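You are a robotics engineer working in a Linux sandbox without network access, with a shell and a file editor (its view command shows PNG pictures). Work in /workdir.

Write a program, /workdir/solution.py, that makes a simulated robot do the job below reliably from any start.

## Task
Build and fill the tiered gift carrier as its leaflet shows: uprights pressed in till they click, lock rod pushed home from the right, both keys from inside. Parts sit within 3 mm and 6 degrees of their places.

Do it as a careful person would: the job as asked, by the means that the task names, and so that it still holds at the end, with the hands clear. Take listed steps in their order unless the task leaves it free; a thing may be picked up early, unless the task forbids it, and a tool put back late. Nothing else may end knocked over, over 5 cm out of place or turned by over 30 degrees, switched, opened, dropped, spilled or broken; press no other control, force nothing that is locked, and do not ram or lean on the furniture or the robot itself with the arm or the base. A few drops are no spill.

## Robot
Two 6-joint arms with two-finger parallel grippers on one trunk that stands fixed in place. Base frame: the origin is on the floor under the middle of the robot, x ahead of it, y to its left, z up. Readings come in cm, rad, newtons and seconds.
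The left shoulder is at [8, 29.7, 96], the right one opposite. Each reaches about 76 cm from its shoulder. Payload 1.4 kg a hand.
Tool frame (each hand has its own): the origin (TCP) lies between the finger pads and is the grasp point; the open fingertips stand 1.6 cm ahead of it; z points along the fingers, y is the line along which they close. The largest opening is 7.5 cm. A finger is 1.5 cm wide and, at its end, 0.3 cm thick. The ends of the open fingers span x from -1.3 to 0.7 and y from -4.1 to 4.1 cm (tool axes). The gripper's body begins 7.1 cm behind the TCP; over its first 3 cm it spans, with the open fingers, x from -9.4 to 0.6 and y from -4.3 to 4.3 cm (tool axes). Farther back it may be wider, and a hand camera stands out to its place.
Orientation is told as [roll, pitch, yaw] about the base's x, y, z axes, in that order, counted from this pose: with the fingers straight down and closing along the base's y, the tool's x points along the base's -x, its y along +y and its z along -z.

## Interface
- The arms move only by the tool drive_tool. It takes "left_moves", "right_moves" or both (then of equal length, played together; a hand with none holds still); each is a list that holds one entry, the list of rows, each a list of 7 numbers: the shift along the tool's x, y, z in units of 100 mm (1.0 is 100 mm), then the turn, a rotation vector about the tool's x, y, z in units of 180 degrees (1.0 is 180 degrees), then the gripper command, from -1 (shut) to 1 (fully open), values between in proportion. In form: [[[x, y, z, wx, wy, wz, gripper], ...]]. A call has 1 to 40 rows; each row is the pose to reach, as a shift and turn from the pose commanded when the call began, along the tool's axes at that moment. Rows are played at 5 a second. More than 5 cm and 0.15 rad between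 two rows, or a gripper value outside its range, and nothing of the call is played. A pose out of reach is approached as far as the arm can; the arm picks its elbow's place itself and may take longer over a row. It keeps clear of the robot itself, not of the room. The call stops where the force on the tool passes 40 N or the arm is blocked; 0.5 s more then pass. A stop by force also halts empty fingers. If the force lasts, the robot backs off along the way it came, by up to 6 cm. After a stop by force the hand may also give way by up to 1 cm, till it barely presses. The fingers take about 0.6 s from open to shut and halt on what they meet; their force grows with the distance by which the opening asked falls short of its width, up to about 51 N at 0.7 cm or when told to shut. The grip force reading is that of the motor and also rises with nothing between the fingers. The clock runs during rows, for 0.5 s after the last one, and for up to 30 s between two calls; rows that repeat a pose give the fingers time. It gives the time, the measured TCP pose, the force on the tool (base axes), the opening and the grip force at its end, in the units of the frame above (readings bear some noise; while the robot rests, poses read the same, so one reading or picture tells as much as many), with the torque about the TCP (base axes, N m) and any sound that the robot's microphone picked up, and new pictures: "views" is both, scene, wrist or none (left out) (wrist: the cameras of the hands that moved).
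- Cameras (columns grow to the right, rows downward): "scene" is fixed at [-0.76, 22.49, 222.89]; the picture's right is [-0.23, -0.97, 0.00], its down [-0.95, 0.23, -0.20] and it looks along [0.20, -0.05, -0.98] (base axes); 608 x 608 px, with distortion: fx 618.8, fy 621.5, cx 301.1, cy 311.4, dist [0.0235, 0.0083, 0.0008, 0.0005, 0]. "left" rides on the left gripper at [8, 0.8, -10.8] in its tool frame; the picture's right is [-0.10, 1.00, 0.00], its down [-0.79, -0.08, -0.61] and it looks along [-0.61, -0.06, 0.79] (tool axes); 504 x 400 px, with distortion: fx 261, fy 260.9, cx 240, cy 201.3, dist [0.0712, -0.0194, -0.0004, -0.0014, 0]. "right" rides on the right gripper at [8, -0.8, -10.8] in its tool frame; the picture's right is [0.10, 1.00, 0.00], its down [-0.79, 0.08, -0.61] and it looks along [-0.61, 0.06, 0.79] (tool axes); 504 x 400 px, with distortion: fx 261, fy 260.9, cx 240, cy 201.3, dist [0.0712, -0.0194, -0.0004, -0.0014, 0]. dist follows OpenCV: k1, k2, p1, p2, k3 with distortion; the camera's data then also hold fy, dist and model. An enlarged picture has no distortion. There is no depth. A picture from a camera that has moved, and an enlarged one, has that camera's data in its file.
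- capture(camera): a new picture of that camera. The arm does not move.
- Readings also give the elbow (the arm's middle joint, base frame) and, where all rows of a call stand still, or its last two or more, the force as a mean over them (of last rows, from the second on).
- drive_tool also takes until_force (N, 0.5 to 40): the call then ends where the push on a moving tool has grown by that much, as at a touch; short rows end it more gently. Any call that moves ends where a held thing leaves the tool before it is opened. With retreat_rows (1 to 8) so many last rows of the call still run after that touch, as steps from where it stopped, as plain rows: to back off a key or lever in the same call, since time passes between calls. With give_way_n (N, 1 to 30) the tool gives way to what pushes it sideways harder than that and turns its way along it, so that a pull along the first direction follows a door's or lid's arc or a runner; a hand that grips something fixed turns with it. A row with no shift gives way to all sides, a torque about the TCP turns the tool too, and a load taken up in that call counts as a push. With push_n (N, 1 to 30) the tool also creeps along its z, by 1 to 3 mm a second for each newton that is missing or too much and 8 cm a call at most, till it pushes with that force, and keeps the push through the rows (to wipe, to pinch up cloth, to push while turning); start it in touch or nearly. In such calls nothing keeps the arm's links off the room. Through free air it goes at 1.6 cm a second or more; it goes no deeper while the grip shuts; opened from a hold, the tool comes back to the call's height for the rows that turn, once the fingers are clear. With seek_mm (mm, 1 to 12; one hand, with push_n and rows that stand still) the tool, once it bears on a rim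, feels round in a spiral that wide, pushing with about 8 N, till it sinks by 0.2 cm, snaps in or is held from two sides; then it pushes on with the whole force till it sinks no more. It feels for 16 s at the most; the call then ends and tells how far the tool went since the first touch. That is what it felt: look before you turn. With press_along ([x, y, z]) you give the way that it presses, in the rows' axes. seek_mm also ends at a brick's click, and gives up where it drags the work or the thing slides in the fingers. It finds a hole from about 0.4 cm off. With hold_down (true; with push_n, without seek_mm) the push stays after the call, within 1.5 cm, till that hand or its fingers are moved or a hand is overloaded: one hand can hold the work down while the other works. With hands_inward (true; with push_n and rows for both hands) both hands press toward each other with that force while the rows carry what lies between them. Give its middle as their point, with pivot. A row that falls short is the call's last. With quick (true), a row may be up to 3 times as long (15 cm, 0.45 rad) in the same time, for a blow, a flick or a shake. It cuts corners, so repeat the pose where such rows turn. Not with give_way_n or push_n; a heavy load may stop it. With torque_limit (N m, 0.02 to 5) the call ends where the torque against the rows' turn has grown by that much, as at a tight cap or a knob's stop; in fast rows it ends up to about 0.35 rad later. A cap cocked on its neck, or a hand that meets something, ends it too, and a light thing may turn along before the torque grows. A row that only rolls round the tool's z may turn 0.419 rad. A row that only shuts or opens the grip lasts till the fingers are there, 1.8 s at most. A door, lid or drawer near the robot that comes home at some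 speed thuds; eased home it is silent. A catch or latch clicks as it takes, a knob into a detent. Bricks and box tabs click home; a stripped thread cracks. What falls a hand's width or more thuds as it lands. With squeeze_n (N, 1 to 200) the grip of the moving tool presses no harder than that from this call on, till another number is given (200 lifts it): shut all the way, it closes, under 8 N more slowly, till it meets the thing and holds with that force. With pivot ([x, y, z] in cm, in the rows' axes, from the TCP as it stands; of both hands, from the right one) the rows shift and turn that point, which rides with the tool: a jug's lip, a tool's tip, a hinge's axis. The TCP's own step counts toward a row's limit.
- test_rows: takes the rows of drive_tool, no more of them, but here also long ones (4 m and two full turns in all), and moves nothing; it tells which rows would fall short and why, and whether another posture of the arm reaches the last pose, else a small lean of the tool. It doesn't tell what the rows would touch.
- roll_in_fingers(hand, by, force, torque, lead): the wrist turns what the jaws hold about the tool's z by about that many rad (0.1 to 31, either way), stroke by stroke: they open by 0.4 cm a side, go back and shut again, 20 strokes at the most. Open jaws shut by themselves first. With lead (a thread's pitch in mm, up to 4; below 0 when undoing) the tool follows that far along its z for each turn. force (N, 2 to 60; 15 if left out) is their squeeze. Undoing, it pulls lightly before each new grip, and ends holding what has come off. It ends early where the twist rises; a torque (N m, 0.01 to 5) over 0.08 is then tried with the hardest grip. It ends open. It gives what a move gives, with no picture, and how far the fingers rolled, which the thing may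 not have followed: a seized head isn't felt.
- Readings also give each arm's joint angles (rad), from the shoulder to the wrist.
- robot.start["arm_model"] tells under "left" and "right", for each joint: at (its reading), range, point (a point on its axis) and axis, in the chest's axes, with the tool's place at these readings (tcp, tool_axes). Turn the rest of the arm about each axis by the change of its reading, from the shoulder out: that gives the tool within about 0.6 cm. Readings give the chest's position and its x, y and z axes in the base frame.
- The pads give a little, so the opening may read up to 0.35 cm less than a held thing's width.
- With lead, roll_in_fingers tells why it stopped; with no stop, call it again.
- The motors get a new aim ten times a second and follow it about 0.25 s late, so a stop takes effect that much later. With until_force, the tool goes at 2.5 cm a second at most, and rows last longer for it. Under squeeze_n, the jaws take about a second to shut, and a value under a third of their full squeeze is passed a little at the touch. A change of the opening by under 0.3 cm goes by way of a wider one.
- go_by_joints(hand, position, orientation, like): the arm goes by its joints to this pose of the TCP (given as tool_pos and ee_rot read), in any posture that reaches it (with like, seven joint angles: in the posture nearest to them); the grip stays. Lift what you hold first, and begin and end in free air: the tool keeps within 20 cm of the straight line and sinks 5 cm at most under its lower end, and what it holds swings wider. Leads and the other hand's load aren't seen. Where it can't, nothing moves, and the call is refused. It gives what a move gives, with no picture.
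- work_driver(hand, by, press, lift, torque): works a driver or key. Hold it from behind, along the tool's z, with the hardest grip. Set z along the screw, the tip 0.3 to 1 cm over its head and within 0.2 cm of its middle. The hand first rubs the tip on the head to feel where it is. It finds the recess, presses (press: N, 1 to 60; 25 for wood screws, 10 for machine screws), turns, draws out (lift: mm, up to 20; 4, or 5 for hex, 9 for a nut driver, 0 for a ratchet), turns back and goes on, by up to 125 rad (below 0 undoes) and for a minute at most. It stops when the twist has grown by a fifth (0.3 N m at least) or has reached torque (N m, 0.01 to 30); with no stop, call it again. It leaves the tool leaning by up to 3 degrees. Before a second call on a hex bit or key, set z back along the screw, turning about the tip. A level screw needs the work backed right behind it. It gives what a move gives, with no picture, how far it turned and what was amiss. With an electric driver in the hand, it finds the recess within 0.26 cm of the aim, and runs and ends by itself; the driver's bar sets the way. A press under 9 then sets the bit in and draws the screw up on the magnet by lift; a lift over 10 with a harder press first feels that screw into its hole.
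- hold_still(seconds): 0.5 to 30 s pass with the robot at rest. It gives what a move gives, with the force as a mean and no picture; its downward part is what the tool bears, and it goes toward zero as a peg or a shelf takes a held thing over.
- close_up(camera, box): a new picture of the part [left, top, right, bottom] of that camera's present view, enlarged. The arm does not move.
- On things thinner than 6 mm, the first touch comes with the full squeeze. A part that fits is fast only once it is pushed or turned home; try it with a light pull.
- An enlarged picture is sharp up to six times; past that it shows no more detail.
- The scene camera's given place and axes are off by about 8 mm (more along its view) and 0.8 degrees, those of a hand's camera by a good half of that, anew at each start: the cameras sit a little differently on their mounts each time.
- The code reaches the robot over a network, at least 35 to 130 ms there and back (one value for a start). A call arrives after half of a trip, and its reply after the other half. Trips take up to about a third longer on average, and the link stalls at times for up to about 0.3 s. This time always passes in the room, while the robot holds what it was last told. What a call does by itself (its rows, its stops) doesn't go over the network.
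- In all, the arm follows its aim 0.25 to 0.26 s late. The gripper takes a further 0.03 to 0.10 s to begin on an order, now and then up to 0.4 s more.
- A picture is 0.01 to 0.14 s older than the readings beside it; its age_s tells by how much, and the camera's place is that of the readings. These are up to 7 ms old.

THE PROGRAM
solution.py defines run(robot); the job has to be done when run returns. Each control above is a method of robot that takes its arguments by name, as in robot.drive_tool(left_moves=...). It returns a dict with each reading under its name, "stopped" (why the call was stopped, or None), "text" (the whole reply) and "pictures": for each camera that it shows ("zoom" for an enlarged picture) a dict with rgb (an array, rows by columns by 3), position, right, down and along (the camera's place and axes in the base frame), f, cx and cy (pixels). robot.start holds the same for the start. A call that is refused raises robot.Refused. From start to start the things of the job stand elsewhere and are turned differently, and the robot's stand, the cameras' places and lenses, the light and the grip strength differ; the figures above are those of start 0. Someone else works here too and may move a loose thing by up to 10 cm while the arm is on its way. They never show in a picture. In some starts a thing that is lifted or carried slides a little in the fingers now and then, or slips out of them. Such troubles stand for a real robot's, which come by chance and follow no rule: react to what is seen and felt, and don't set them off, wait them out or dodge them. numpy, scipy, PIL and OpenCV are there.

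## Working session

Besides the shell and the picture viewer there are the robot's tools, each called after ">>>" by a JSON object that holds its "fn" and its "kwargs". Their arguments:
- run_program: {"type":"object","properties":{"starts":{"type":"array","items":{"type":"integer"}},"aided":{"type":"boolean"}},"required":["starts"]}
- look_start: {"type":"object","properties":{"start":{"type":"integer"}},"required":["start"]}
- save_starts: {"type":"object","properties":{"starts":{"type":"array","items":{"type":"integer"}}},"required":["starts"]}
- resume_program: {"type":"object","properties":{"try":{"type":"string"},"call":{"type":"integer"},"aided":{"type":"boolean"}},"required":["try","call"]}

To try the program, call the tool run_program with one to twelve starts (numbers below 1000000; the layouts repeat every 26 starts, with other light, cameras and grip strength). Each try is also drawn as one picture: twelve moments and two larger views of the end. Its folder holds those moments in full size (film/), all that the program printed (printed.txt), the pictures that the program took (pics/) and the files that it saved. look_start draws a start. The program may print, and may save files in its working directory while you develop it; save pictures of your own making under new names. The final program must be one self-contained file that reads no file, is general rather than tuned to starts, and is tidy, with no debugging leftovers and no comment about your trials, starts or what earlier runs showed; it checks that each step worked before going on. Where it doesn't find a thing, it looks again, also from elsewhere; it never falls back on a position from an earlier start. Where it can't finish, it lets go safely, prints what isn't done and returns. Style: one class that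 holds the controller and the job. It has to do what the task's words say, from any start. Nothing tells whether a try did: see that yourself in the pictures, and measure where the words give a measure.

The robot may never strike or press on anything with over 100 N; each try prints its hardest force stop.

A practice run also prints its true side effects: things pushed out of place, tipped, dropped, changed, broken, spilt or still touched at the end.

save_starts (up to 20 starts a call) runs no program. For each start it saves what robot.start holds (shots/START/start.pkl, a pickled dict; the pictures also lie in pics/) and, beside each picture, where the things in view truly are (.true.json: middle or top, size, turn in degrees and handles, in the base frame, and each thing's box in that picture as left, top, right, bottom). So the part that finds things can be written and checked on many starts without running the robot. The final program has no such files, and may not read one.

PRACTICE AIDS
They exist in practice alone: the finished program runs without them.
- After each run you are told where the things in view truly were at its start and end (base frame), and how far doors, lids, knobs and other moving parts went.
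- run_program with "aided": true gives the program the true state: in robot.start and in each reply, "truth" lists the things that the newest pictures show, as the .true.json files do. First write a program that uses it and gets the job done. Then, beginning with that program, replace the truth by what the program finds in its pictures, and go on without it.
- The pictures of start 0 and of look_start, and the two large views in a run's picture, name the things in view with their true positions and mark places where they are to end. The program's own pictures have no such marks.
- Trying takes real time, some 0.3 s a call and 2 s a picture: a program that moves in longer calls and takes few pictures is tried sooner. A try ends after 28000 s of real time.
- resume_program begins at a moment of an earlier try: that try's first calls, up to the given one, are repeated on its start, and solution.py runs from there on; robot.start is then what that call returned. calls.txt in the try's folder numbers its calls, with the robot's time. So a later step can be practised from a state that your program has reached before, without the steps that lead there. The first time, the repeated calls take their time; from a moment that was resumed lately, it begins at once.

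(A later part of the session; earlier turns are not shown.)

```bash
cd /workdir && cat src/f_class.py src/g_motion.py src/h_vision.py
```

```text
# ---------------------------------------------------------------- the leaflet

def leaflet():
    """The steps in their order. Places are in the base's frame: x to the right, y away from the robot, z up.

    A part comes in along its path of offsets from the place; it is lined up afresh at each of them.
    """
    steps = []

    def add(name, kind, place, path, support=None, colours=None):
        steps.append(Record(name=name, kind=kind, place=place, path=[np.array(offset, float) for offset in path],
                            support=support, colours=colours, part=None, seat=None, done=False))
        return steps[-1]

    def lowered(*heights):
        return [Z * height for height in heights]

    sides = (('left', -1), ('right', 1))
    uprights = [add(f'{name} upright', 'upright', flat(8.7 * side, 0, 1.8), lowered(3.0, 1.55)) for name, side in sides]
    lower = add('round-welled tray', 'round', flat(0, 0, 1.8), lowered(19.0, 17.4, 1.0))
    for depth, y in (('back', 1), ('front', -1)):
        for name, side in sides:
            add(f'{depth} {name} tin', 'tin', flat(3.6 * side, 2.6 * y, 2.8), lowered(5.0, 1.3), lower,
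                ['blue' if side == y else 'green'])
    upper = add('slotted tray', 'slotted', flat(0, 0, 5.7), lowered(15.1, 13.5, 1.0), lower)
    for name, x, colours in (('left', -4.6, ['white']), ('right', 4.6, ['white']), ('middle', 0, ['orange', 'gold'])):
        add(f'{name} tea finger', 'finger', flat(x, 0, 6.7), lowered(5.0, 1.3), upper, colours)
    add('lid', 'lid', flat(0, 0, 9.6), lowered(11.2, 9.6, 1.0), upper)
    add('lock rod', 'rod', flat(9.28, 0, 11.9), [X * 21.1, X * 19.8, X * 11.9, X * 2.4])
    add('handle bar', 'bar', flat(0, 0, 16.52), lowered(4.8, 3.35))
    for (name, side), upright in zip(sides, uprights):
        add(f'{name} key', 'key', flat(8.1 * side, 0, 17.72, math.pi * (side < 0)),
            [(-2.6 * side, 0, 1.6), (-2.5 * side, 0, 0.3)], upright)
    return steps


class Setback(Exception):
    """Something did not go as planned."""


class CarrierBuilder:
    """Keeps one joint estimate of the arms' errors, the cameras and the parts, and builds the carrier with it."""

    def __init__(self, robot):
        self.robot, start = robot, robot.start
        self.random = np.random.default_rng(0)
        self.kinds, self.steps = all_kinds(), leaflet()
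        self.jaws, self.palm = (jaw_shape(-1), jaw_shape(1)), palm_shape()
        self.links = [block((-4, -4.5, -4), (4, 4.5, 30.5)), block((-5, -4, -4), (3.5, 4, 29)), wrist_shape()]
        self.trunk = block((-30, -38, 0), (13, 38, 125), 0), np.eye(4)
        self.state, self.doubt = np.zeros(0), np.zeros((0, 0))
        self.table = self.add_node(None, flat(0, 0, 74))
        self.loosen(self.table, self.table.local, (0, 0, 0.3), 0)
        self.scene = self.add_camera('scene', None, camera_frame(start['pictures']['scene']), (0.8, 0.8, 1.5), 0.8)
        self.hands = [self.add_hand(name, side) for name, side in (('left', 1), ('right', -1))]
        self.parts = [self.add_part('base', ['wood'])] + [self.add_part(step.kind, step.colours) for step in self.steps]
        self.base, self.limit, self.front, self.clicks = self.parts[0], None, 40.0, 0
        self.note(start)

    # ------------------------------------------------------------ the estimate

    def allot(self, count, variance=0.0):
        start = len(self.state)
        self.state, self.doubt = np.pad(self.state, (0, count)), np.pad(self.doubt, (0, count))
        self.doubt[start:, start:] = variance * np.eye(count)
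        return slice(start, start + count)

    def add_node(self, parent, local, **details):
        return Record(parent=parent, local=local, slot=self.allot(6), arm=None, **details)

    def add_camera(self, name, parent, frame, shifts, turns):
        local = frame if parent is None else inverse(parent.reading) @ frame
        camera = self.add_node(parent, local, name=name, lens=lens_of(self.robot.start['pictures'][name]))
        self.loosen(camera, frame, shifts, turns)
        return camera

    def add_hand(self, name, side):
        start = self.robot.start
        arm = make_arm(start['arm_model'][name], pose(start['chest position']))
        reading, angles = tool_reading(start, name)
        hand = Record(name=name, side=side, arm=arm, parent=None, slot=self.allot(24, 1.0), reading=reading, angles=angles,
                      aim=reading, errors=error_twists(arm, angles), asked=7.5, load=None)
        hand.camera = self.add_camera(name, hand, camera_frame(start['pictures'][name]), (0.3, 0.3, 0.7), 0.35)
        return hand

    def add_part(self, name, colours):
        kind = self.kinds[name]
        return self.add_node(self.table, np.eye(4), name=name, kind=kind, shape=kind.shape, colours=colours or kind.colours,
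                             known=False, failed=[])

    def pose_of(self, node, state=None):
        state = self.state if state is None else state
        if node.arm:
            return screw(node.errors @ state[node.slot]) @ node.reading
        local = node.local @ screw(state[node.slot])
        return self.pose_of(node.parent, state) @ local if node.parent else local

    def rates_of(self, node):
        """The twist of a node for each entry of the state."""
        rates = self.rates_of(node.parent) if node.parent else np.zeros((6, len(self.state)))
        rates[:, node.slot] = node.errors if node.arm else carried(self.pose_of(node))
        return rates

    def loosen(self, node, frame, shifts, turns):
        """Grow the doubt about a node by shifts (cm) along and turns (degrees) about the axes of a frame."""
        twists = carried(inverse(self.pose_of(node))) @ freedom(frame, shifts, turns)
        self.doubt[node.slot, node.slot] += twists @ twists.T

    def attach(self, part, parent, frame, shifts, turns, axes=None):
        """Start afresh with a part that is at about this pose and moves with the parent."""
        part.parent, part.local, part.known = parent, inverse(self.pose_of(parent)) @ frame, True
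        self.state[part.slot] = self.doubt[part.slot] = self.doubt[:, part.slot] = 0
        self.loosen(part, pose(apply(frame, part.shape.middle)) if axes is None else axes, shifts, turns)

    def note(self, reply):
        """Take in the readings. The part of a tool's error that no model explains is renewed as the arm moves."""
        for hand in self.hands:
            reading, angles = tool_reading(reply, hand.name)
            keep = math.exp(-max(0.0, np.linalg.norm(angles - hand.angles) - 0.002) / 0.6)
            rest = slice(hand.slot.stop - 6, hand.slot.stop)
            self.state[rest] *= keep
            self.doubt[rest] *= keep
            self.doubt[:, rest] *= keep
            self.doubt[rest, rest] += (1 - keep ** 2) * np.eye(6)
            hand.reading, hand.angles, hand.errors = reading, angles, error_twists(hand.arm, angles)
            hand.opening = reply[hand.name + '_opening']

    def reading_for(self, hand, tool):
        """What the arm reads when its tool truly has this pose."""
        reading = inverse(self.pose_of(hand) @ inverse(hand.reading)) @ tool
        for _ in range(2):
            angles = joint_angles(hand.arm, reading)
            if np.isfinite(angles).all():
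                reading = screw(-error_twists(hand.arm, angles) @ self.state[hand.slot]) @ tool
        return reading

    def height(self):
        return self.pose_of(self.table)[2, 3]

    def bodies(self, parts):
        return [(part.shape, self.pose_of(part)) for part in parts if part.known]

    def gripper(self, tool, opening):
        jaws = [(jaw, tool @ pose(side * Y * opening / 2)) for jaw, side in zip(self.jaws, (-1, 1))]
        return jaws + [(self.palm, tool)]

    def arm_bodies(self, hand, angles):
        """Blocks around the upper arm, the forearm and the wrist."""
        tool, axes, points = chain(hand.arm, angles)
        wrist = apply(tool, hand.arm.wrist_in_tool)
        frames = []
        for start, end in ((points[1], points[2]), (points[2], points[3]), (wrist, points[3])):
            ahead = unit(end - start)
            frames.append(pose(start, np.array([np.cross(axes[1], ahead), axes[1], ahead]).T))
        return list(zip(self.links, frames))

    def posture(self, hand):
        """The joint angles as they truly are."""
        angles = joint_angles(hand.arm, self.pose_of(hand))
        return angles if np.isfinite(angles).all() else hand.angles

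    def robot_bodies(self, hand):
        return self.gripper(self.pose_of(hand), hand.opening) + self.arm_bodies(hand, self.posture(hand))

    def other(self, hand):
        return self.hands[hand is self.hands[0]]

    # ------------------------------------------------------------ moving

    def call(self, control, **arguments):
        try:
            return getattr(self.robot, control)(**arguments)
        except self.robot.Refused as refusal:
            raise Setback(f'the robot refused: {refusal}') from None

    def play(self, hand, aims, opening=None, **options):
        """Lead the hand's command through these poses."""
        hand.asked = hand.asked if opening is None else opening
        grip = float(np.clip(2 * hand.asked / 7.5 - 1, -1, 1))
        for start in range(0, len(aims), 20):
            moves = [inverse(hand.aim) @ aim for aim in aims[start:start + 20]]
            rows = [[*(move[:3, 3] / 10).tolist(), *(turn_of(move) / math.pi).tolist(), grip] for move in moves]
            reply = self.call('drive_tool', **{hand.name + '_moves': [rows]}, **options)
            self.note(reply)
            self.clicks += any(sound in str(reply.get('heard')) for sound in ('snap', 'click'))
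            hand.aim = hand.reading if reply['stopped'] else hand.aim @ pose(moves[-1][:3, 3], turn(turn_of(moves[-1])))
            if reply['stopped'] or 'leant on' in reply['text']:
                raise Setback(reply['stopped'] or 'the arm touched something')

    def aim_at(self, hand, aim, step=2.0, **options):
        distance, angle = apart(hand.aim, aim)
        count = max(1, math.ceil(max(distance / step, angle / 0.1)))
        self.play(hand, [blend(hand.aim, aim, (k + 1) / count) for k in range(count)], **options)

    def glide(self, hand, tool, step=2.0, **options):
        """Go straight to a true pose of the tool; the command keeps its present lead over the reading."""
        self.aim_at(hand, self.reading_for(hand, tool) @ inverse(hand.reading) @ hand.aim, step, **options)

    def set_jaws(self, hand, opening, **options):
        self.play(hand, [hand.aim], opening, **options)

    def close_in(self, hand, tool, tolerance, point=(0, 0, 0), way=None, tries=4):
        """Correct till a point that rides with the tool is where this pose has it; along the way it matters less.

        False if something holds the hand back.
        """
        free = hand.aim[:3, 3] - hand.reading[:3, 3]
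        for _ in range(tries):
            error = apply(tool, point) - apply(self.pose_of(hand), point)
            if way is not None:
                error -= 0.7 * way * (error @ way)
            if np.linalg.norm(error) < tolerance and apart(tool, self.pose_of(hand))[1] < 0.12 * tolerance:
                break
            self.glide(hand, tool)
            if np.linalg.norm(hand.aim[:3, 3] - hand.reading[:3, 3] - free) > 1.1:
                return False
        return True

    def feel(self, hand, tool, way, press, reach):
        """Go on along the line through a pose till the command leads by `press`, or to `reach` beyond that pose."""
        for _ in range(12):
            gone = (self.pose_of(hand)[:3, 3] - tool[:3, 3]) @ way
            if (hand.aim[:3, 3] - hand.reading[:3, 3]) @ way > press or gone > reach:
                break
            self.glide(hand, shifted(tool, way * (gone + 0.35)), 0.8)

    def obstacles(self, hand, leave=None):
        parts = [part for part in self.parts if part is not leave and part is not hand.load]
        return self.bodies(parts) + self.robot_bodies(self.other(hand)) + [self.trunk]

    def free_gaps(self, points):
        """How far points are above the table and short of the stands behind the parts."""
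        gaps = points[:, 2] - self.height()
        return gaps if self.limit is None else np.minimum(gaps, self.limit[3] - points @ self.limit[:3])

    def path_gaps(self, hand, path, obstacles):
        """The clearance of the hand, its wrist and its load at each posture of a path."""
        held = [(hand.load.shape, inverse(self.pose_of(hand)) @ self.pose_of(hand.load))] if hand.load else []
        skin = skins(self.gripper(np.eye(4), max(hand.opening, hand.asked)) + held)
        points = np.array([np.vstack([apply(chain(hand.arm, angles)[0], skin), skins(self.arm_bodies(hand, angles)[2:])])
                           for angles in path])
        crowd = points.reshape(-1, 3)
        return np.minimum(gap_to(crowd, obstacles), self.free_gaps(crowd)).reshape(len(path), -1).min(1)

    def detours(self, hand, start, goal):
        """Ways (lists of postures) from start to goal: straight, by raised postures, and by poses backed off the ends."""
        ways, ends = [[start, goal]], [chain(hand.arm, angles)[0] for angles in (start, goal)]
        for count in range(300):
            spread = 0.08 + 0.3 * count / 300
            shares = ([self.random.random()], sorted(self.random.random(2) * 0.3 + (0, 0.7)))[count % 2]
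            vias = [start + (goal - start) * share + spread * (self.random.normal(size=6) * 0.7 - (0, 1.2, 0.2, -0.8, 0, 0))
                    for share in shares]
            if count % 3 == 0:
                first, last = (joint_angles(hand.arm, shifted(end, self.random.uniform(0, 14) * Z - self.random.uniform(0, 8) * end[:3, 2]))
                               for end in ends)
                vias = ([first, last], [first, *vias[-1:], last], [*vias[:1], last], [first, *vias[-1:]])[count % 4]
            if np.isfinite(vias).all() and joint_room(hand.arm, np.array([chain(hand.arm, via)[0] for via in vias])).min() > 0.03:
                ways.append([start, *vias, goal])
        return ways

    def route(self, hand, goal):
        """Postures from here to the goal: the shortest way that keeps well clear of everything, or else the freest."""
        start, obstacles = self.posture(hand), self.obstacles(hand)
        ends = np.minimum(self.path_gaps(hand, [start, goal], obstacles), 1.8) - 0.25

        def lengths(way):
            return np.r_[0, np.cumsum(np.linalg.norm(np.diff(way, axis=0) * (50, 45, 35, 25, 20, 12), axis=1) + 1e-6)]

        def along(way, shares):
            return np.array([np.interp(shares * lengths(way)[-1], lengths(way), joint) for joint in np.transpose(way)]).T

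        def want(way, spacing):
            length = lengths(way)[-1]
            shares = np.linspace(0, 1, 2 + math.ceil(length / spacing))
            needed = np.minimum(np.minimum(ends[0] + 0.12 * length * shares, ends[1] + 0.12 * length * shares[::-1]), 1.8)
            return ((needed - self.path_gaps(hand, along(way, shares), obstacles)) / np.maximum(needed, 0.3)).max()

        best, least = None, 0.6
        for way in sorted(self.detours(hand, start, goal), key=lambda way: lengths(way)[-1]):
            if least > 0 and want(way, 9.0) < max(least - 0.03, 0) and (lack := want(way, 2.0)) < least:
                best, least = way, lack
        if best is None:
            raise Setback('the way is not free')
        shares = np.linspace(0, 1, 3 + math.ceil(lengths(best)[-1] / (2.4 if least <= 0 else 1.6)))[1:]
        return along(best, shares - 0.6 * np.sin(2 * math.pi * shares) / (2 * math.pi))

    def travel(self, hand, tool, opening=None):
        """Take the tool through free air to a true pose."""
        if opening is not None and abs(opening - hand.asked) > 0.2:
            self.set_jaws(hand, opening)
        reading = self.reading_for(hand, tool)
        if joint_room(hand.arm, np.array([tool, reading])).min() < 0:
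            raise Setback('the arm does not reach')
        path = self.route(hand, joint_angles(hand.arm, tool))
        leads = np.linspace(np.nan_to_num(joint_angles(hand.arm, hand.aim) - self.posture(hand)),
                            joint_angles(hand.arm, reading) - path[-1], len(path))
        aims, last = [], hand.aim
        for aim in (chain(hand.arm, angles)[0] for angles in path + leads):
            distance, angle = apart(last, aim)
            count = math.ceil(max(distance / 4.8, angle / 0.145, 0.1))
            aims += [blend(last, aim, (k + 1) / count) for k in range(count)]
            last = aim
        self.play(hand, aims)

    def park(self, hand):
        tool = flat(4, 55 * hand.side, 100, 90 * DEG * hand.side) @ pose(rotation=DOWN)
        if apart(self.pose_of(hand), tool)[0] > 4:
            self.travel(hand, tool)

    # ------------------------------------------------------------ looking

    def picture(self, camera, points=None):
        """A new picture, enlarged so that it just holds the points."""
        size = camera.lens.size
        half, middle = size / 2, size / 2
        if points is not None:
            pixels, depths = project(Record(frame=self.pose_of(camera), **vars(camera.lens)), points)
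            pixels, finest = np.clip(pixels, 0, size), 0.028 * camera.lens.f / max(depths.mean(), 1.0)
            half = min(max((np.ptp(pixels, axis=0) / size).max() + 0.04, 1 / 6, finest), 1) * size / 2
            middle = np.clip((pixels.min(0) + pixels.max(0)) / 2, half, size - half)
        reply = self.call('close_up', camera=camera.name, box=np.r_[middle - half, middle + half].round().astype(int).tolist())
        view = make_view(reply['pictures']['zoom'], self.pose_of(camera))
        view.camera = camera
        return view

    def screens(self, leave=()):
        """All that can hide something: both arms and the parts."""
        parts = [part for part in self.parts if not any(part is other for other in leave)]
        return self.bodies(parts) + [body for hand in self.hands for body in self.robot_bodies(hand)]

    def see(self, view, nodes, least=0.55, others=None):
        """Fit the nodes' shapes to the view together and learn from those that match. Each is told its match."""
        view.frame = self.pose_of(view.camera)
        owners = visible_edges(view, self.bodies(nodes), self.screens(nodes) if others is None else others, -10)
        amounts = np.bincount(owners.owner, owners.weight, len(nodes))
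        for node in nodes:
            node.match, node.amount = 0.0, 0.0
        nodes = [node for node, amount in zip(nodes, amounts) if amount > 6]
        if not nodes:
            return
        rates = np.array([self.rates_of(node) for node in nodes]) - self.rates_of(view.camera)
        sizes, axes = np.linalg.eigh(self.doubt)
        root = axes * np.sqrt(np.maximum(sizes, 0))
        sizes, axes = np.linalg.svd(np.vstack(rates) @ root, full_matrices=False)[1:]
        basis = root @ axes[sizes > 1e-5].T

        def posed(values):
            state = self.state + basis @ values
            back = view.frame @ inverse(self.pose_of(view.camera, state))
            return [(node.shape, back @ self.pose_of(node, state)) for node in nodes]

        result = fit(view, posed, rates @ basis, self.screens(nodes) if others is None else others, least)
        if result:
            self.state = self.state + basis @ result.values
            self.doubt = self.doubt - basis @ (np.eye(len(result.values)) - result.spread) @ basis.T
            view.frame = self.pose_of(view.camera)
            for node, match, amount in zip(nodes, result.matches, result.amounts):
                node.match, node.amount = match, amount

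    def known(self):
        return [part for part in self.parts if part.known]

    def look(self, camera, points=None, suspect=None, shifts=0.5, turns=7):
        """Take a picture and learn from it. If the suspect fits clearly better once it may have shifted, follow it."""
        view, before = self.picture(camera, points), (self.state.copy(), self.doubt.copy())
        self.see(view, self.known())
        if suspect and suspect.amount and suspect.match < 0.85:
            steady, scores = (self.state, self.doubt), [(part.match, part.amount) for part in self.known()]
            (self.state, self.doubt), match = before, suspect.match
            if suspect.parent.arm:
                self.loosen(suspect, self.pose_of(suspect.parent) @ pose(Z), (0.4, 0.02, 0.4), (0.7, 8, 0.7))
            else:
                self.loosen(suspect, pose(apply(self.pose_of(suspect), suspect.shape.middle)), shifts, turns)
            self.see(view, self.known())
            if suspect.match < match + 0.1:
                self.state, self.doubt = steady
                for part, score in zip(self.known(), scores):
                    part.match, part.amount = score
        return view

    def sight_jaws(self, hand):
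        """Learn how a camera sits on its hand from the open jaws."""
        tool = self.pose_of(hand)
        view = self.picture(hand.camera, apply(tool, corners((-2, -4.6, -2), (0.7, 4.6, 2.5))))
        jaws = [self.add_node(hand, inverse(tool) @ frame, shape=shape, known=True)
                for shape, frame in self.gripper(tool, hand.opening)[:2]]
        for jaw in jaws:
            self.loosen(jaw, tool, 0.04, 0.15)
        self.see(view, jaws, 0.5, [])

    def taken(self, shape, frame):
        """Whether a known part already stands there."""
        middle = apply(frame, shape.middle)
        return any(gap_to(middle[None], [(block(other.hull.min(0), other.hull.max(0), 0), place)])[0] < 0.4
                   for other, place in self.bodies(self.parts))

    def find(self, views):
        """Search the views for the parts that aren't known, the large ones first."""
        for names in (('base', 'round', 'slotted', 'lid', 'bar', 'upright'), ('rod', 'finger', 'tin'), ('key',)):
            sorts = {(part.name, *part.colours): part for part in self.parts if not part.known and part.name in names}
            found = []
            for view in views if sorts else ():
                view.frame = self.pose_of(view.camera)
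                colours = without(view, colour_map(view, self.height()), self.bodies(self.parts))
                for sort, part in sorts.items():
                    found += [(quality, sort, view, inverse(view.frame) @ frame) for quality, frame in
                              sightings(view, colours, part.kind, part.kind.rest, part.colours, self.height(), self.screens())]
            for quality, sort, view, local in sorted(found, key=lambda entry: -entry[0]):
                part = next((part for part in self.parts if not part.known and (part.name, *part.colours) == sort), None)
                frame = self.pose_of(view.camera) @ local
                if part and quality > 0.55 and not self.taken(part.shape, frame):
                    self.lay(part, frame, 0.5, 4)
                    self.see(view, [part])
                    part.known = part.match > 0.55

    def lay(self, part, frame, shift, swing):
        """Take a part as lying on the table at about this pose."""
        spot = frame @ inverse(part.kind.rest)
        frame = flat(*spot[:2, 3], self.height(), yaw_of(spot)) @ part.kind.rest
        self.attach(part, self.table, frame, (shift, shift, 0.015), (0.1, 0.1, swing))
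```

```bash
cd /workdir && cat src/j_job.py
```

```text
    # ------------------------------------------------------------ keeping track of the parts

    def lost(self):
        return [part for part in self.parts if not part.known]

    def around(self, part, margin=3.0):
        return apply(self.pose_of(part), corners(part.shape.hull.min(0) - margin, part.shape.hull.max(0) + margin))

    def review(self, views):
        """Forget the loose parts that the views don't show where they were, and search them for all that is lost."""
        for view in views:
            self.see(view, self.known())
            for part in self.known():
                if part.parent is self.table and part is not self.base and part.amount > 15 and part.match < 0.35:
                    part.known = False
        self.find(views)

    def overview(self):
        for hand in self.hands:
            if not hand.load:
                self.park(hand)
        if self.base.known:
            for _ in range(2):
                self.look(self.scene, self.around(self.base, 12), self.base, (4, 4, 0), (0, 0, 12))
        self.review([self.picture(self.scene, ring((45, y, self.height()), Z, 30)) for y in (-42, 0, 42)])

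    def scan(self, x, y):
        """Look down on the table from high above this spot."""
        hand = self.hands[int(y < 0)]
        spot = flat(x, y, self.height() + 22, math.atan2(y - 30 * hand.side, x) / 2)
        tools = np.array([spot @ pose(rotation=turn(-Y * tilt * DEG) @ DOWN) for tilt in range(0, 41, 10)])
        with suppress(Setback):
            self.park(self.other(hand))
            self.travel(hand, tools[np.minimum(joint_room(hand.arm, tools), 0.1).argmax()], 7.5)
            self.review([self.picture(hand.camera)])

    def search_table(self):
        """Look for the lost parts from ever farther off the places where they were seen last."""
        spots = [(x, y) for x in (30, 46) for y in (-52, -36, -20, -6, 6, 20, 36, 52)]
        while spots and self.lost():
            last = self.pose_of(self.lost()[0])[:2, 3]
            spots.sort(key=lambda spot: np.linalg.norm(last - spot))
            self.scan(*spots.pop(0))

    def survey(self):
        for hand in self.hands:
            self.sight_jaws(hand)
        self.overview()
        self.fence()
        for y in (-30, -5, 30, 5):
            self.scan(38, y)
        self.search_table()
        if not self.base.known:
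            raise Setback('the base is not found')
        self.face_base()
        self.fence()

    # ------------------------------------------------------------ taking and letting go

    def take(self, plan):
        part, hand, grip = plan.part, plan.hand, plan.grip
        planned = self.pose_of(part)
        hold = inverse(planned) @ plan.pick
        self.park(self.other(hand))
        self.travel(hand, plan.pick @ pose(-5 * Z), min(7.5, grip.width + 1.0))
        self.loosen(part, pose(apply(planned, part.shape.middle)), (0.2, 0.2, 0), (0, 0, 2))
        self.review([self.picture(hand.camera)])
        for back in (2.0, 0.0):
            if part.known:
                self.look(hand.camera, self.around(part), part, (0.5, 0.5, 0), (0, 0, 7))
                part.known = part.match > 0.5
            if not part.known or apart(planned @ hold, self.pose_of(part) @ hold)[0] > 1.5:
                raise Setback('it has been moved')
            if gap_between(self.gripper(self.pose_of(part) @ hold, hand.opening), self.obstacles(hand, part)) < 0:
                raise Setback('something lies in the way')
            self.glide(hand, self.pose_of(part) @ hold @ pose(-back * Z), 1.0)
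        self.close_in(hand, self.pose_of(part) @ hold, 0.12, TIP * Z)
        self.set_jaws(hand, 0.0, squeeze_n=part.kind.squeeze)
        tool = self.pose_of(hand)
        self.attach(part, hand, tool @ inverse(grip.tool), (0.15, 0.06, 0.15), (1.5, 3, 1.5), tool)
        hand.load, hand.width = part, grip.width
        self.check_grip(hand)
        self.glide(hand, shifted(tool, 3 * Z), 1.0)
        self.check_load(hand)

    def holds(self, hand):
        return hand.load is not None and hand.opening > max(0.15, hand.width - 0.6)

    def check_grip(self, hand):
        if not self.holds(hand) or hand.opening > hand.width + 0.4:
            raise Setback('it is not held as it should be')

    def check_load(self, hand):
        """Make sure of the load, and of how it sits in the jaws."""
        self.check_grip(hand)
        self.look(hand.camera, self.around(hand.load), hand.load)
        if hand.load.match < 0.4:
            raise Setback('it has shifted in the jaws')

    def withdraw(self, hand, distance=4.0):
        """Take the hand off the work along the freest of a few straight ways."""
        tool, obstacles = self.pose_of(hand), self.obstacles(hand)

        def worth(way):
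            tools = np.array([shifted(tool, way * distance * share) for share in (0.12, 0.25, 0.5, 0.75, 1)])
            gaps = [gap_between(self.gripper(other, hand.opening), obstacles) for other in tools]
            return min(gaps) + 0.05 * sum(gaps) - (joint_room(hand.arm, tools).min() < 0.02)

        self.glide(hand, shifted(tool, distance * max((-tool[:3, 2], Z, unit(Z - tool[:3, 2])), key=worth)), 1.0)

    def let_go(self, hand, parent, frame):
        part, hand.load = hand.load, None
        self.attach(part, parent, frame, 0.15, 1.5)
        self.set_jaws(hand, hand.width + 0.7)
        self.withdraw(hand)

    def set_down(self, hand, frame):
        """Lay the load on the table."""
        part = hand.load
        self.travel(hand, self.tool_for(hand, shifted(frame, 2.5 * Z)))
        self.look(hand.camera, None, part)
        self.advance(hand, self.tool_for(hand, shifted(frame, -0.1 * Z)), -Z, enough=0.8)
        self.let_go(hand, self.table, frame)
        self.lay(part, frame, 0.3, 3)
        self.look(hand.camera, self.around(part), part, (0.7, 0.7, 0), (0, 0, 10))

    def put_away(self, hand):
        """Lay the load on any free spot that this grip allows."""
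        part = hand.load
        grip = Record(tool=inverse(self.pose_of(part)) @ self.pose_of(hand), width=hand.width)
        spots = self.stages(part)
        leg = self.make_leg(part, [grip], spots, [Z * 2.5], [0.02 * apart(spot, self.pose_of(part))[0] for spot in spots], 0.4, 4.0)
        self.set_down(hand, self.best_of(leg, np.array([[0 if other is hand else np.inf] for other in self.hands]))[2])

    def recover(self):
        """After a setback: free the hands and find out where everything is."""
        for hand in self.hands:
            with suppress(Setback):
                if apart(hand.aim, hand.reading)[0] > 1.1:
                    self.aim_at(hand, blend(hand.aim, hand.reading, 0.7))
                if hand.load and not self.holds(hand):
                    hand.load.known, hand.load = False, None
                    self.set_jaws(hand, hand.width + 0.7)
                if self.path_gaps(hand, [self.posture(hand)], self.obstacles(hand))[0] < 1.5:
                    self.withdraw(hand)
        self.overview()
        for hand in self.hands:
            if hand.load:
                self.put_away(hand)
                self.overview()
        self.search_table()

    # ------------------------------------------------------------ fitting a part

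    def tool_for(self, hand, frame):
        """The pose of the tool at which its load has this one."""
        return frame @ inverse(self.pose_of(hand.load)) @ self.pose_of(hand)

    def advance(self, hand, tool, way, point=(0, 0, 0), slack=0.15, enough=0.3, press=1.0):
        """Go on to a pose in moves that keep a point on its line; tell whether less than `enough` of the way is left.

        The command leads by `press` at the most. Where the hand is held back, it slides about under that light push.
        """
        def way_left():
            return (apply(tool, point) - apply(self.pose_of(hand), point)) @ way

        start = left = least = way_left()
        aside = np.linalg.svd(way[None])[2][1:]
        lead, stalls = 0.0, 0
        while left > slack and stalls < (2 if left < enough else 12) and apart(hand.aim, hand.reading)[0] < 2.0:
            stride = min(left, 3.0, 0.35 + start - left) if lead < 0.4 else min(left, 0.35, press - lead)
            offset = 0.04 * stalls * (stalls > 2) * np.array([math.cos(1.9 * stalls), math.sin(1.9 * stalls)]) @ aside
            self.glide(hand, shifted(tool, offset - way * (left - stride)), 0.8)
            gain, left = left - way_left(), way_left()
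            lead = max(0.0, lead + stride - gain) * (0.6 if gain > 0.25 else 1)
            stalls, least = (0, left) if left < least - 0.2 else (stalls + 1, least)
        if lead > 0.5:
            self.aim_at(hand, shifted(hand.aim, -way * (lead - 0.3)))
        return left < enough

    def nose(self, hand, place, way):
        """The corners of the load that go first, in the tool's frame."""
        hull = hand.load.shape.hull
        depths = hull @ (place[:3, :3].T @ way)
        return apply(inverse(self.pose_of(hand)) @ self.pose_of(hand.load), hull[depths > depths.max() - 0.6])

    def check_carrier(self):
        """The last picture must have shown the carrier where it is thought to be."""
        parts = [part for part in self.known() if part is self.base or part.parent is self.base]
        if sum((part.match - 0.45) * part.amount for part in parts) < -3:
            raise Setback('the carrier has moved')

    def line_up(self, hand, step, place, way, tolerance):
        """Bring the load to a pose in the base's frame, looking and correcting in turn."""
        heading = self.site(step)[:3, :3] @ way
        for _ in range(4):
            nose, tool, free = self.nose(hand, place, way), self.tool_for(hand, self.site(step) @ place), hand.aim @ inverse(hand.reading)
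            if joint_room(hand.arm, tool) < 0:
                raise Setback('the arm does not reach')
            there = self.close_in(hand, tool, tolerance, nose.mean(0), heading)
            if not there:
                self.aim_at(hand, shifted(free @ hand.reading, -0.9 * heading), 0.8)
                self.shaken(hand)
            self.check_grip(hand)
            spot = apply(self.pose_of(hand), nose)
            focus = corners(spot.min(0) - 5, spot.max(0) + 5)
            self.look(self.scene, focus, self.base, (0.5, 0.5, 0), (0, 0, 3))
            self.look(hand.camera, focus, hand.load)
            self.check_carrier()
            change = apply(self.tool_for(hand, self.site(step) @ place), nose) - apply(tool, nose)
            if there and np.linalg.norm(change, axis=1).max() < 1.5 * tolerance:
                return

    def snap_in(self, hand, point, clicks, most=30):
        """Press down at a point that rides with the tool, ever harder, till there is another click; then ease off."""
        start, free = hand.reading, hand.aim
        for _ in range(most // 3):
            if self.clicks == clicks:
                upright = pose(apply(hand.reading, point)) @ pose(rotation=start[:3, :3]) @ pose(-point)
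                lead = joint_angles(hand.arm, hand.aim) + bends(hand.arm, hand.angles, apply(hand.reading, point), -3 * Z)
                lead += 0.5 * (joint_angles(hand.arm, upright) - joint_angles(hand.arm, hand.reading))
                self.aim_at(hand, chain(hand.arm, lead)[0], 0.6)
        self.aim_at(hand, hand.reading @ inverse(start) @ shifted(free, 0.4 * Z), 1.0)

    def shaken(self, hand):
        """After a touch, the base may have moved on the table, the parts in their places and the load in the jaws."""
        self.loosen(self.base, self.pose_of(self.base), (0.15, 0.15, 0), (0, 0, 0.7))
        for step in self.steps:
            if step.done and step.kind in ('round', 'slotted', 'lid'):
                self.loosen(step.part, self.pose_of(step.part), (0.03, 0.03, 0), (0, 0, 0.2))
        if hand.load:
            self.loosen(hand.load, self.pose_of(hand), (0.1, 0.02, 0.1), (0.3, 2, 0.3))

    def pass_gate(self, hand, step, gate, goal, way):
        """Line the load up at a gate and take it on to the next."""
        for _ in range(4):
            self.line_up(hand, step, gate, way, 0.15)
            site, start, clicks = self.site(step), hand.aim, self.clicks
            point, pressed = self.nose(hand, goal, way).mean(0), step.kind == 'upright'
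            tool = self.tool_for(hand, site @ goal)
            if step.kind == 'key':
                self.feel(hand, self.pose_of(hand), -Z, 0.6, 0.8)
                self.aim_at(hand, shifted(hand.aim, 0.3 * Z))
                tool[2, 3] = self.pose_of(hand)[2, 3]
            through = self.advance(hand, tool, site[:3, :3] @ way, point, 0.45 if pressed else 0.15, hand.load.kind.engaged)
            if through and pressed:
                self.snap_in(hand, point, clicks)
                through = self.clicks > clicks
            self.shaken(hand)
            if through:
                return
            self.aim_at(hand, start, 0.8)
        raise Setback('it does not go in')

    def insert(self, plan, step):
        hand, part, path = plan.hand, plan.part, plan.path
        way = np.round(unit(path[-1][:3, 3] - path[-2][:3, 3]))
        if apart(self.pose_of(part), self.site(step) @ path[-2])[0] > 4.5:
            self.travel(hand, self.tool_for(hand, self.site(step) @ path[0]))
            self.shaken(hand)
            self.check_load(hand)
            self.line_up(hand, step, path[0], way, 0.4)
            gates = path[1:]
        else:
            gates = path[-2:]
        try:
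            for gate, goal in zip(gates, gates[1:]):
                self.pass_gate(hand, step, gate, goal, way)
        except Setback:
            self.back_out(hand, step, path)
            raise
        step.seat = min((step.place @ twin for twin in part.kind.twins), key=lambda place: apart(place, path[-1])[1])
        step.part = part
        self.let_go(hand, self.base, self.site(step) @ (path[-1] if step.kind == 'key' else step.seat))

    def back_out(self, hand, step, path):
        """Take the load out again by the way it came."""
        if self.holds(hand):
            here = apart(self.pose_of(hand.load), self.site(step) @ path[-1])[0]
            for gate in path[-2::-1]:
                if apart(gate, path[-1])[0] > here:
                    self.glide(hand, self.tool_for(hand, self.site(step) @ gate), 0.8)

    def misfit(self, step):
        """How far a part is from its place, along its own axes, and by what angle its axis is off."""
        error = inverse(self.site(step) @ step.seat) @ self.pose_of(step.part)
        axis = X if step.kind == 'rod' else Z
        angle = math.acos(min(1.0, axis @ error[:3, :3] @ axis)) if len(step.part.kind.twins) > 2 else apart(error, np.eye(4))[1]
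        return apply(error, step.part.shape.middle) - step.part.shape.middle, angle

    def nudge(self, hand, start, end, way, press):
        """Push with the fingertips from one pose to another and on to a stop, then come back."""
        self.close_in(hand, shifted(start, -0.6 * way), 0.15, TIP * Z, way)
        free = hand.aim
        self.feel(hand, start, way, press, 0.5 * (end[:3, 3] - start[:3, 3]) @ way)
        self.feel(hand, end, way, press, 1.2)
        self.aim_at(hand, free, 0.8)

    def push_home(self, step):
        """Push a part to its stop with the tips of the shut jaws."""
        part, site = step.part, self.site(step)
        way = site[:3, :3] @ unit(-step.path[-1] * (1, 1, 0))
        frames = [site @ step.place @ twin for twin in part.kind.twins]
        leg = self.make_leg(part, part.kind.pushes, frames, [0.3 * way, -2 * way, 2 * Z - 2 * way], 0.0, 0.0, 0.0)
        parked = [[0.5 * (apart(self.pose_of(hand), site)[0] > 40)] for hand in self.hands]
        hand, tool, _ = self.best_of(leg, self.grip_costs(part, part.kind.pushes) + parked)
        tool, back = inverse(site) @ tool, part.shape.middle + inverse(site @ step.seat)[:3, :3] @ -way * part.shape.radius
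        self.park(self.other(hand))
        self.travel(hand, shifted(site @ tool, 2 * Z - 2 * way), 0.0)
        for press in (0.9, 1.2, 1.2, 1.5, None):
            self.look(hand.camera, self.around(part), part, 0.3, 4)
            self.look(self.scene, self.around(part))
            offset, angle = self.misfit(step)
            if press is None or press > 1 and np.linalg.norm(offset[:2]) < 0.15 and angle < 2.5 * DEG:
                break
            site = self.site(step)
            self.nudge(hand, shifted(site @ tool, apply(self.pose_of(part), back) - apply(site @ step.seat, back)), site @ tool, way, press)
            self.attach(part, self.base, site @ step.seat, (0.2, 0.06, 0.06), (0.5, 0.5, 0.2 + 1.5 * part.kind.play[1]), site @ step.seat)
            self.shaken(hand)
        self.withdraw(hand)

    def confirm(self, step):
        """See that a part sits in its place; one that doesn't counts as loose again."""
        part, seat = step.part, self.site(step) @ step.seat
        hand = min(self.hands, key=lambda hand: apart(self.pose_of(hand), seat)[0])
        shown = support = 0.0
        for camera in (hand.camera, self.scene):
            self.look(camera, self.around(part), part)
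            shown, support = shown + part.amount, support + part.amount * part.match
        offset, angle = self.misfit(step)
        if support < 0.45 * shown or np.linalg.norm(offset) > 0.4 or angle > 5 * DEG:
            step.part, part.known = None, support >= 0.45 * shown
            raise Setback('it does not sit in its place')
        shift, swing = part.kind.play
        self.attach(part, self.base, self.site(step) @ step.seat, (shift, shift, 0.03), (0.2, 0.2, swing))
        step.done = True

    # ------------------------------------------------------------ the job

    def attempt(self, step):
        for number in range(4):
            if step.part is None:
                plan = self.choose(step, number == 0)
                try:
                    self.take(plan)
                    self.set_down(plan.hand, plan.goal) if plan.staged else self.insert(plan, step)
                except Setback:
                    plan.part.failed.append((plan.hand, plan.grip.tool))
                    raise
        if step.part is None:
            raise Setback('no grip serves')
        if step.part.kind.pushes:
            self.push_home(step)
        self.confirm(step)

    def do(self, step):
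        for number in range(8):
            try:
                if number or self.lost():
                    self.recover()
                return self.attempt(step)
            except Setback as trouble:
                print(f'{step.name}: {trouble}')
        raise Setback(f'the {step.name} could not be fitted')

    def finish(self):
        """Leave the hands empty and clear of the work."""
        for _ in range(3):
            with suppress(Setback):
                if any(hand.load for hand in self.hands):
                    self.recover()
                for hand in self.hands:
                    self.park(hand)
                return

    def build(self):
        try:
            self.survey()
            for step in self.steps:
                self.do(step)
        except Setback as trouble:
            print(f'Stopped: {trouble}')
        self.finish()
        missing = [step.name for step in self.steps if not step.done]
        print('Not done: ' + ', '.join(missing) if missing else 'The carrier is built.')


def run(robot):
    CarrierBuilder(robot).build()
```

>>> {"fn": "run_program", "kwargs": {"starts": [0,6,8,11], "aided": true}}

```text
start 0: the program ran to its end; ended at 1278 s after 902 calls; force stops 0; side effects: none; picture: runs/025_start0/film.png
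truly, at the start (base frame, cm): carrier base middle [39.2, 11.8, 75.2], turned -101.0 degrees; round-welled tray middle [37.5, 35.0, 76.2], turned -90.0 degrees; slotted tray middle [41.1, -11.0, 76.2], turned -3.0 degrees; little tea tin middle [22.2, 47.7, 75.3], turned 165.0 degrees; little tea tin middle [41.8, 54.0, 75.3], turned 21.0 degrees; little tea tin middle [34.7, 52.7, 75.3], turned -17.0 degrees; little tea tin middle [58.8, 22.0, 75.3], turned 74.0 degrees; wrapped tea finger middle [34.6, -24.1, 75.1], turned -13.0 degrees; wrapped tea finger middle [40.9, -32.7, 75.1], turned -170.0 degrees; wrapped tea finger middle [47.2, -30.5, 75.1], turned -7.0 degrees; carrier lid middle [53.6, 39.7, 75.7], turned -76.0 degrees; lock rod middle [56.5, -14.4, 74.5], turned -99.0 degrees; carrier handle bar middle [52.6, 13.0, 74.6], turned -90.0 degrees; brass handle key middle [26.5, -15.0, 74.8], turned -113.0 degrees; brass handle key middle [40.4, -22.4, 74.8], turned 20.0 degrees; carrier upright middle [26.1, 26.1, 74.6], turned -86.0 degrees
truly, at the end (base frame, cm): carrier base middle [39.1, 11.7, 75.2], turned -101.0 degrees; round-welled tray middle [39.1, 11.7, 78.1], turned -101.0 degrees; slotted tray middle [39.1, 11.7, 82.0], turned 79.0 degrees; little tea tin middle [37.2, 15.7, 78.1], turned -36.0 degrees; little tea tin middle [41.1, 7.8, 78.1], turned -47.0 degrees; little tea tin middle [35.9, 8.8, 78.1], turned 79.0 degrees; carrier lid middle [39.2, 11.7, 85.3], turned -101.0 degrees; lock rod middle [39.0, 11.1, 85.8], turned -101.0 degrees; carrier handle bar middle [39.1, 11.7, 91.2], turned -101.0 degrees; brass handle key middle [40.7, 20.1, 92.6], turned 77.0 degrees; brass handle key middle [37.5, 3.3, 92.6], turned -99.0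 degrees; carrier upright middle [37.4, 3.2, 84.0], turned 79.0 degrees; carrier upright middle [40.7, 20.3, 84.0], turned 78.0 degrees
done 16

start 6: the program ran to its end; ended at 1073 s after 756 calls; force stops 0; side effects: none; picture: runs/025_start6/film.png
truly, at the start (base frame, cm): carrier base middle [48.2, -5.3, 75.2], turned -86.0 degrees; round-welled tray middle [48.6, 16.0, 76.2], turned -92.0 degrees; slotted tray middle [49.9, -28.7, 76.2], turned -99.0 degrees; little tea tin middle [59.5, 36.1, 75.3], turned -53.0 degrees; little tea tin middle [68.2, 41.2, 75.3], turned -5.0 degrees; little tea tin middle [42.8, 31.0, 75.3], turned 171.0 degrees; little tea tin middle [36.9, 21.4, 75.3], turned -34.0 degrees; wrapped tea finger middle [51.0, -44.7, 75.1], turned -4.0 degrees; wrapped tea finger middle [43.1, -56.0, 75.1], turned -57.0 degrees; wrapped tea finger middle [60.1, -49.1, 75.1], turned 49.0 degrees; carrier lid middle [63.7, 19.8, 75.7], turned -86.0 degrees; lock rod middle [62.1, -32.0, 74.5], turned -92.0 degrees; carrier handle bar middle [64.0, -1.4, 74.6], turned -83.0 degrees; brass handle key middle [35.8, -35.4, 74.8], turned 138.0 degrees; brass handle key middle [44.6, -44.2, 74.8], turned -66.0 degrees; carrier upright middle [35.8, 5.8, 74.6], turned -94.0 degrees
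truly, at the end (base frame, cm): carrier base middle [48.1, -5.4, 75.2], turned -86.0 degrees; round-welled tray middle [48.2, -5.4, 78.1], turned -86.0 degrees; slotted tray middle [48.3, -5.4, 82.0], turned -86.0 degrees; little tea tin middle [45.9, -9.1, 78.1], turned -52.0 degrees; little tea tin middle [51.0, -8.8, 78.1], turned -162.0 degrees; little tea tin middle [50.5, -1.7, 78.1], turned -59.0 degrees; carrier lid middle [48.3, -5.4, 85.3], turned -86.0 degrees; lock rod middle [48.2, -6.0, 85.8], turned -85.0 degrees; carrier handle bar middle [48.2, -5.4, 91.2], turned -86.0 degrees; brass handle key middle [48.8, -13.9, 92.6], turned -85.0 degrees; brass handle key middle [47.5, 3.0, 92.6], turned 89.0 degrees; carrier upright middle [48.8, -14.1, 84.0], turned 95.0 degrees; carrier upright middle [47.5, 3.3, 84.0], turned 95.0 degrees
done 16

start 8: the program ran to its end; ended at 606 s after 423 calls; force stops 0; side effects: none; picture: runs/025_start8/film.png
truly, at the start (base frame, cm): carrier base middle [44.7, 4.9, 75.2], turned -92.0 degrees; round-welled tray middle [42.2, 26.9, 76.2], turned -90.0 degrees; slotted tray middle [47.1, -23.6, 76.2], turned 180.0 degrees; little tea tin middle [34.4, 48.6, 75.3], turned 111.0 degrees; little tea tin middle [45.3, 41.7, 75.3], turned -113.0 degrees; little tea tin middle [48.5, 53.6, 75.3], turned -171.0 degrees; little tea tin middle [59.5, 43.9, 75.3], turned -66.0 degrees; wrapped tea finger middle [45.5, -12.5, 75.1], turned -67.0 degrees; wrapped tea finger middle [47.9, -43.2, 75.1], turned -175.0 degrees; wrapped tea finger middle [36.1, -45.0, 75.1], turned -92.0 degrees; carrier lid middle [58.0, 25.5, 75.7], turned -90.0 degrees; lock rod middle [61.5, -23.0, 74.5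], turned -86.0 degrees; carrier handle bar middle [60.3, 3.8, 74.6], turned -87.0 degrees; brass handle key middle [47.5, -34.6, 74.8], turned -114.0 degrees; brass handle key middle [32.1, -32.4, 74.8], turned 161.0 degrees; carrier upright middle [31.1, 13.8, 74.6], turned -92.0 degrees
truly, at the end (base frame, cm): carrier base middle [44.7, 5.0, 75.2], turned -92.0 degrees; round-welled tray middle [44.7, 4.9, 78.1], turned -92.0 degrees; slotted tray middle [44.7, 4.9, 82.0], turned -92.0 degrees; little tea tin middle [47.4, 8.4, 78.1], turned 27.0 degrees; little tea tin middle [47.2, 1.2, 78.1], turned -145.0 degrees; little tea tin middle [42.3, 8.6, 78.1], turned 161.0 degrees; wrapped tea finger middle [44.8, 9.4, 81.8], turned -92.0 degrees; wrapped tea finger middle [47.9, -43.2, 75.1], turned -175.0 degrees; wrapped tea finger middle [44.6, 0.3, 82.2], turned -93.0 degrees; carrier lid middle [58.0, 25.5, 75.7], turned -90.0 degrees; lock rod middle [61.5, -23.0, 74.5], turned -86.0 degrees; carrier handle bar middle [60.3, 3.8, 74.6], turned -87.0 degrees; brass handle key middle [47.5, -34.6, 74.8], turned -114.0 degrees; brass handle key middle [32.1, -32.4, 74.8], turned 161.0 degrees; carrier upright middle [45.0, 13.6, 84.0], turned -91.0 degrees; carrier upright middle [44.4, -3.7, 84.0], turned 88.0 degrees
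Stopped the right tea finger could not be fitted
done 9

start 11: the program ran to its end; ended at 1081 s after 747 calls; force stops 0; side effects: none; picture: runs/025_start11/film.png
truly, at the start (base frame, cm): carrier base middle [39.1, -4.9, 75.2], turned -86.0 degrees; round-welled tray middle [38.8, 17.9, 76.2], turned -87.0 degrees; slotted tray middle [45.6, -29.9, 76.2], turned -93.0 degrees; little tea tin middle [34.7, 46.5, 75.3], turned 105.0 degrees; little tea tin middle [49.0, 43.2, 75.3], turned -115.0 degrees; little tea tin middle [26.2, 27.0, 75.3], turned -9.0 degrees; little tea tin middle [40.1, 33.8, 75.3], turned 101.0 degrees; wrapped tea finger middle [31.0, -33.8, 75.1], turned 137.0 degrees; wrapped tea finger middle [33.8, -51.6, 75.1], turned 94.0 degrees; wrapped tea finger middle [44.8, -50.2, 75.1], turned -30.0 degrees; carrier lid middle [53.4, 20.4, 75.7], turned -89.0 degrees; lock rod middle [55.9, -25.4, 74.5], turned -86.0 degrees; carrier handle bar middle [56.2, -0.9, 74.6], turned -85.0 degrees; brass handle key middle [34.3, -23.0, 74.8], turned -148.0 degrees; brass handle key middle [30.4, -43.2, 74.8], turned 151.0 degrees; carrier upright middle [25.1, 8.7, 74.6], turned -96.0 degrees
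truly, at the end (base frame, cm): carrier base middle [38.7, -4.8, 75.2], turned -84.0 degrees; round-welled tray middle [38.7, -4.8, 78.1], turned -84.0 degrees; slotted tray middle [38.7, -4.8, 82.0], turned -84.0 degrees; little tea tin middle [40.9, -0.9, 78.1], turned 23.0 degrees; little tea tin middle [41.7, -8.0, 78.1], turned -142.0 degrees; little tea tin middle [35.8, -1.6, 78.1], turned -73.0 degrees; little tea tin middle [36.5, -8.5, 78.1], turned 38.0 degrees; carrier lid middle [38.7, -4.8, 85.4], turned -84.0 degrees; lock rod middle [38.8, -5.4, 85.8], turned -83.0 degrees; carrier handle bar middle [38.7, -4.8, 91.2], turned -84.0 degrees; brass handle key middle [39.5, -13.2, 92.6], turned -82.0 degrees; brass handle key middle [37.9, 3.8, 92.6], turned 95.0 degrees; carrier upright middle [37.8, 3.9, 84.0], turned -83.0 degrees; carrier upright middle [39.6, -13.4, 84.0], turned 97.0 degrees; long top board middle [30.0, 81.0, 74.6], turned -90.0 degrees
done 16
```

```bash
cd /workdir && ./sm 025; cat runs/025_start8/printed.txt | tail -20
```

```text
== 025_start0 calls 902 real 1265 done 16
403 right tea finger: r2.19/w2.97 a13FAIL a16FAIL a3 = [.02 -.01 .06]1.0 
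474 middle tea finger: r0.77/w2.97 a25FAIL a15FAIL a14FAIL a16FAIL !577 it does not go in! >recover >put_away >set_down a5 l0.37/w2.97 a3 = [.05 .03 -.01]1.2 
== 025_start11 calls 747 real 1101 done 16
58 right upright: r0.64/w3.6 a11 ~snap = [.04 -.02 .10].7 
101 round-welled tray: l0.29/w0.45 a17FAIL a8FAIL a10 a2 = [-.01 .01 -.01].2 
384 right tea finger: r2.27/w2.97 a12 = [.07 .01 .10].8 
456 lid: l0.35/w2.78 a10 a3 = [-.01 .02 .09].7 
579 handle bar: l0.57/w3.6 a11 = [.05 -.01 .09].5 
== 025_start6 calls 756 real 1086 done 16
24 left upright: r0.65/w3.6 a18FAIL a16 ~snap = [-.03 -.00 .14].2 
127 round-welled tray: l0.60/w0.45 a15 a3 = [.01 .01 .04].2 
345 left tea finger: r1.44/w2.97 !349 it has been moved! >recover r1.54/w2.97 a3 = [.03 .01 .11].5 
== 025_start8 calls 423 real 688 done 9
294 left tea finger: r1.52/w2.97 a15FAIL a7 = [-.00 -.08 .01].3 
353 right tea finger: r1.68/w2.97 a5 !384 it does not sit in its place! >recover !393 no hand can take it there! >recover !398 no hand can take it there! >recover !403 no hand can take it there! >recover !408 no hand can take it there! >recover !413 no hand can take it there! >recover !418 no hand can take it there! >recover !423 no hand can take it there!
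Stopped the right tea finger could not be fitted
done 9
```

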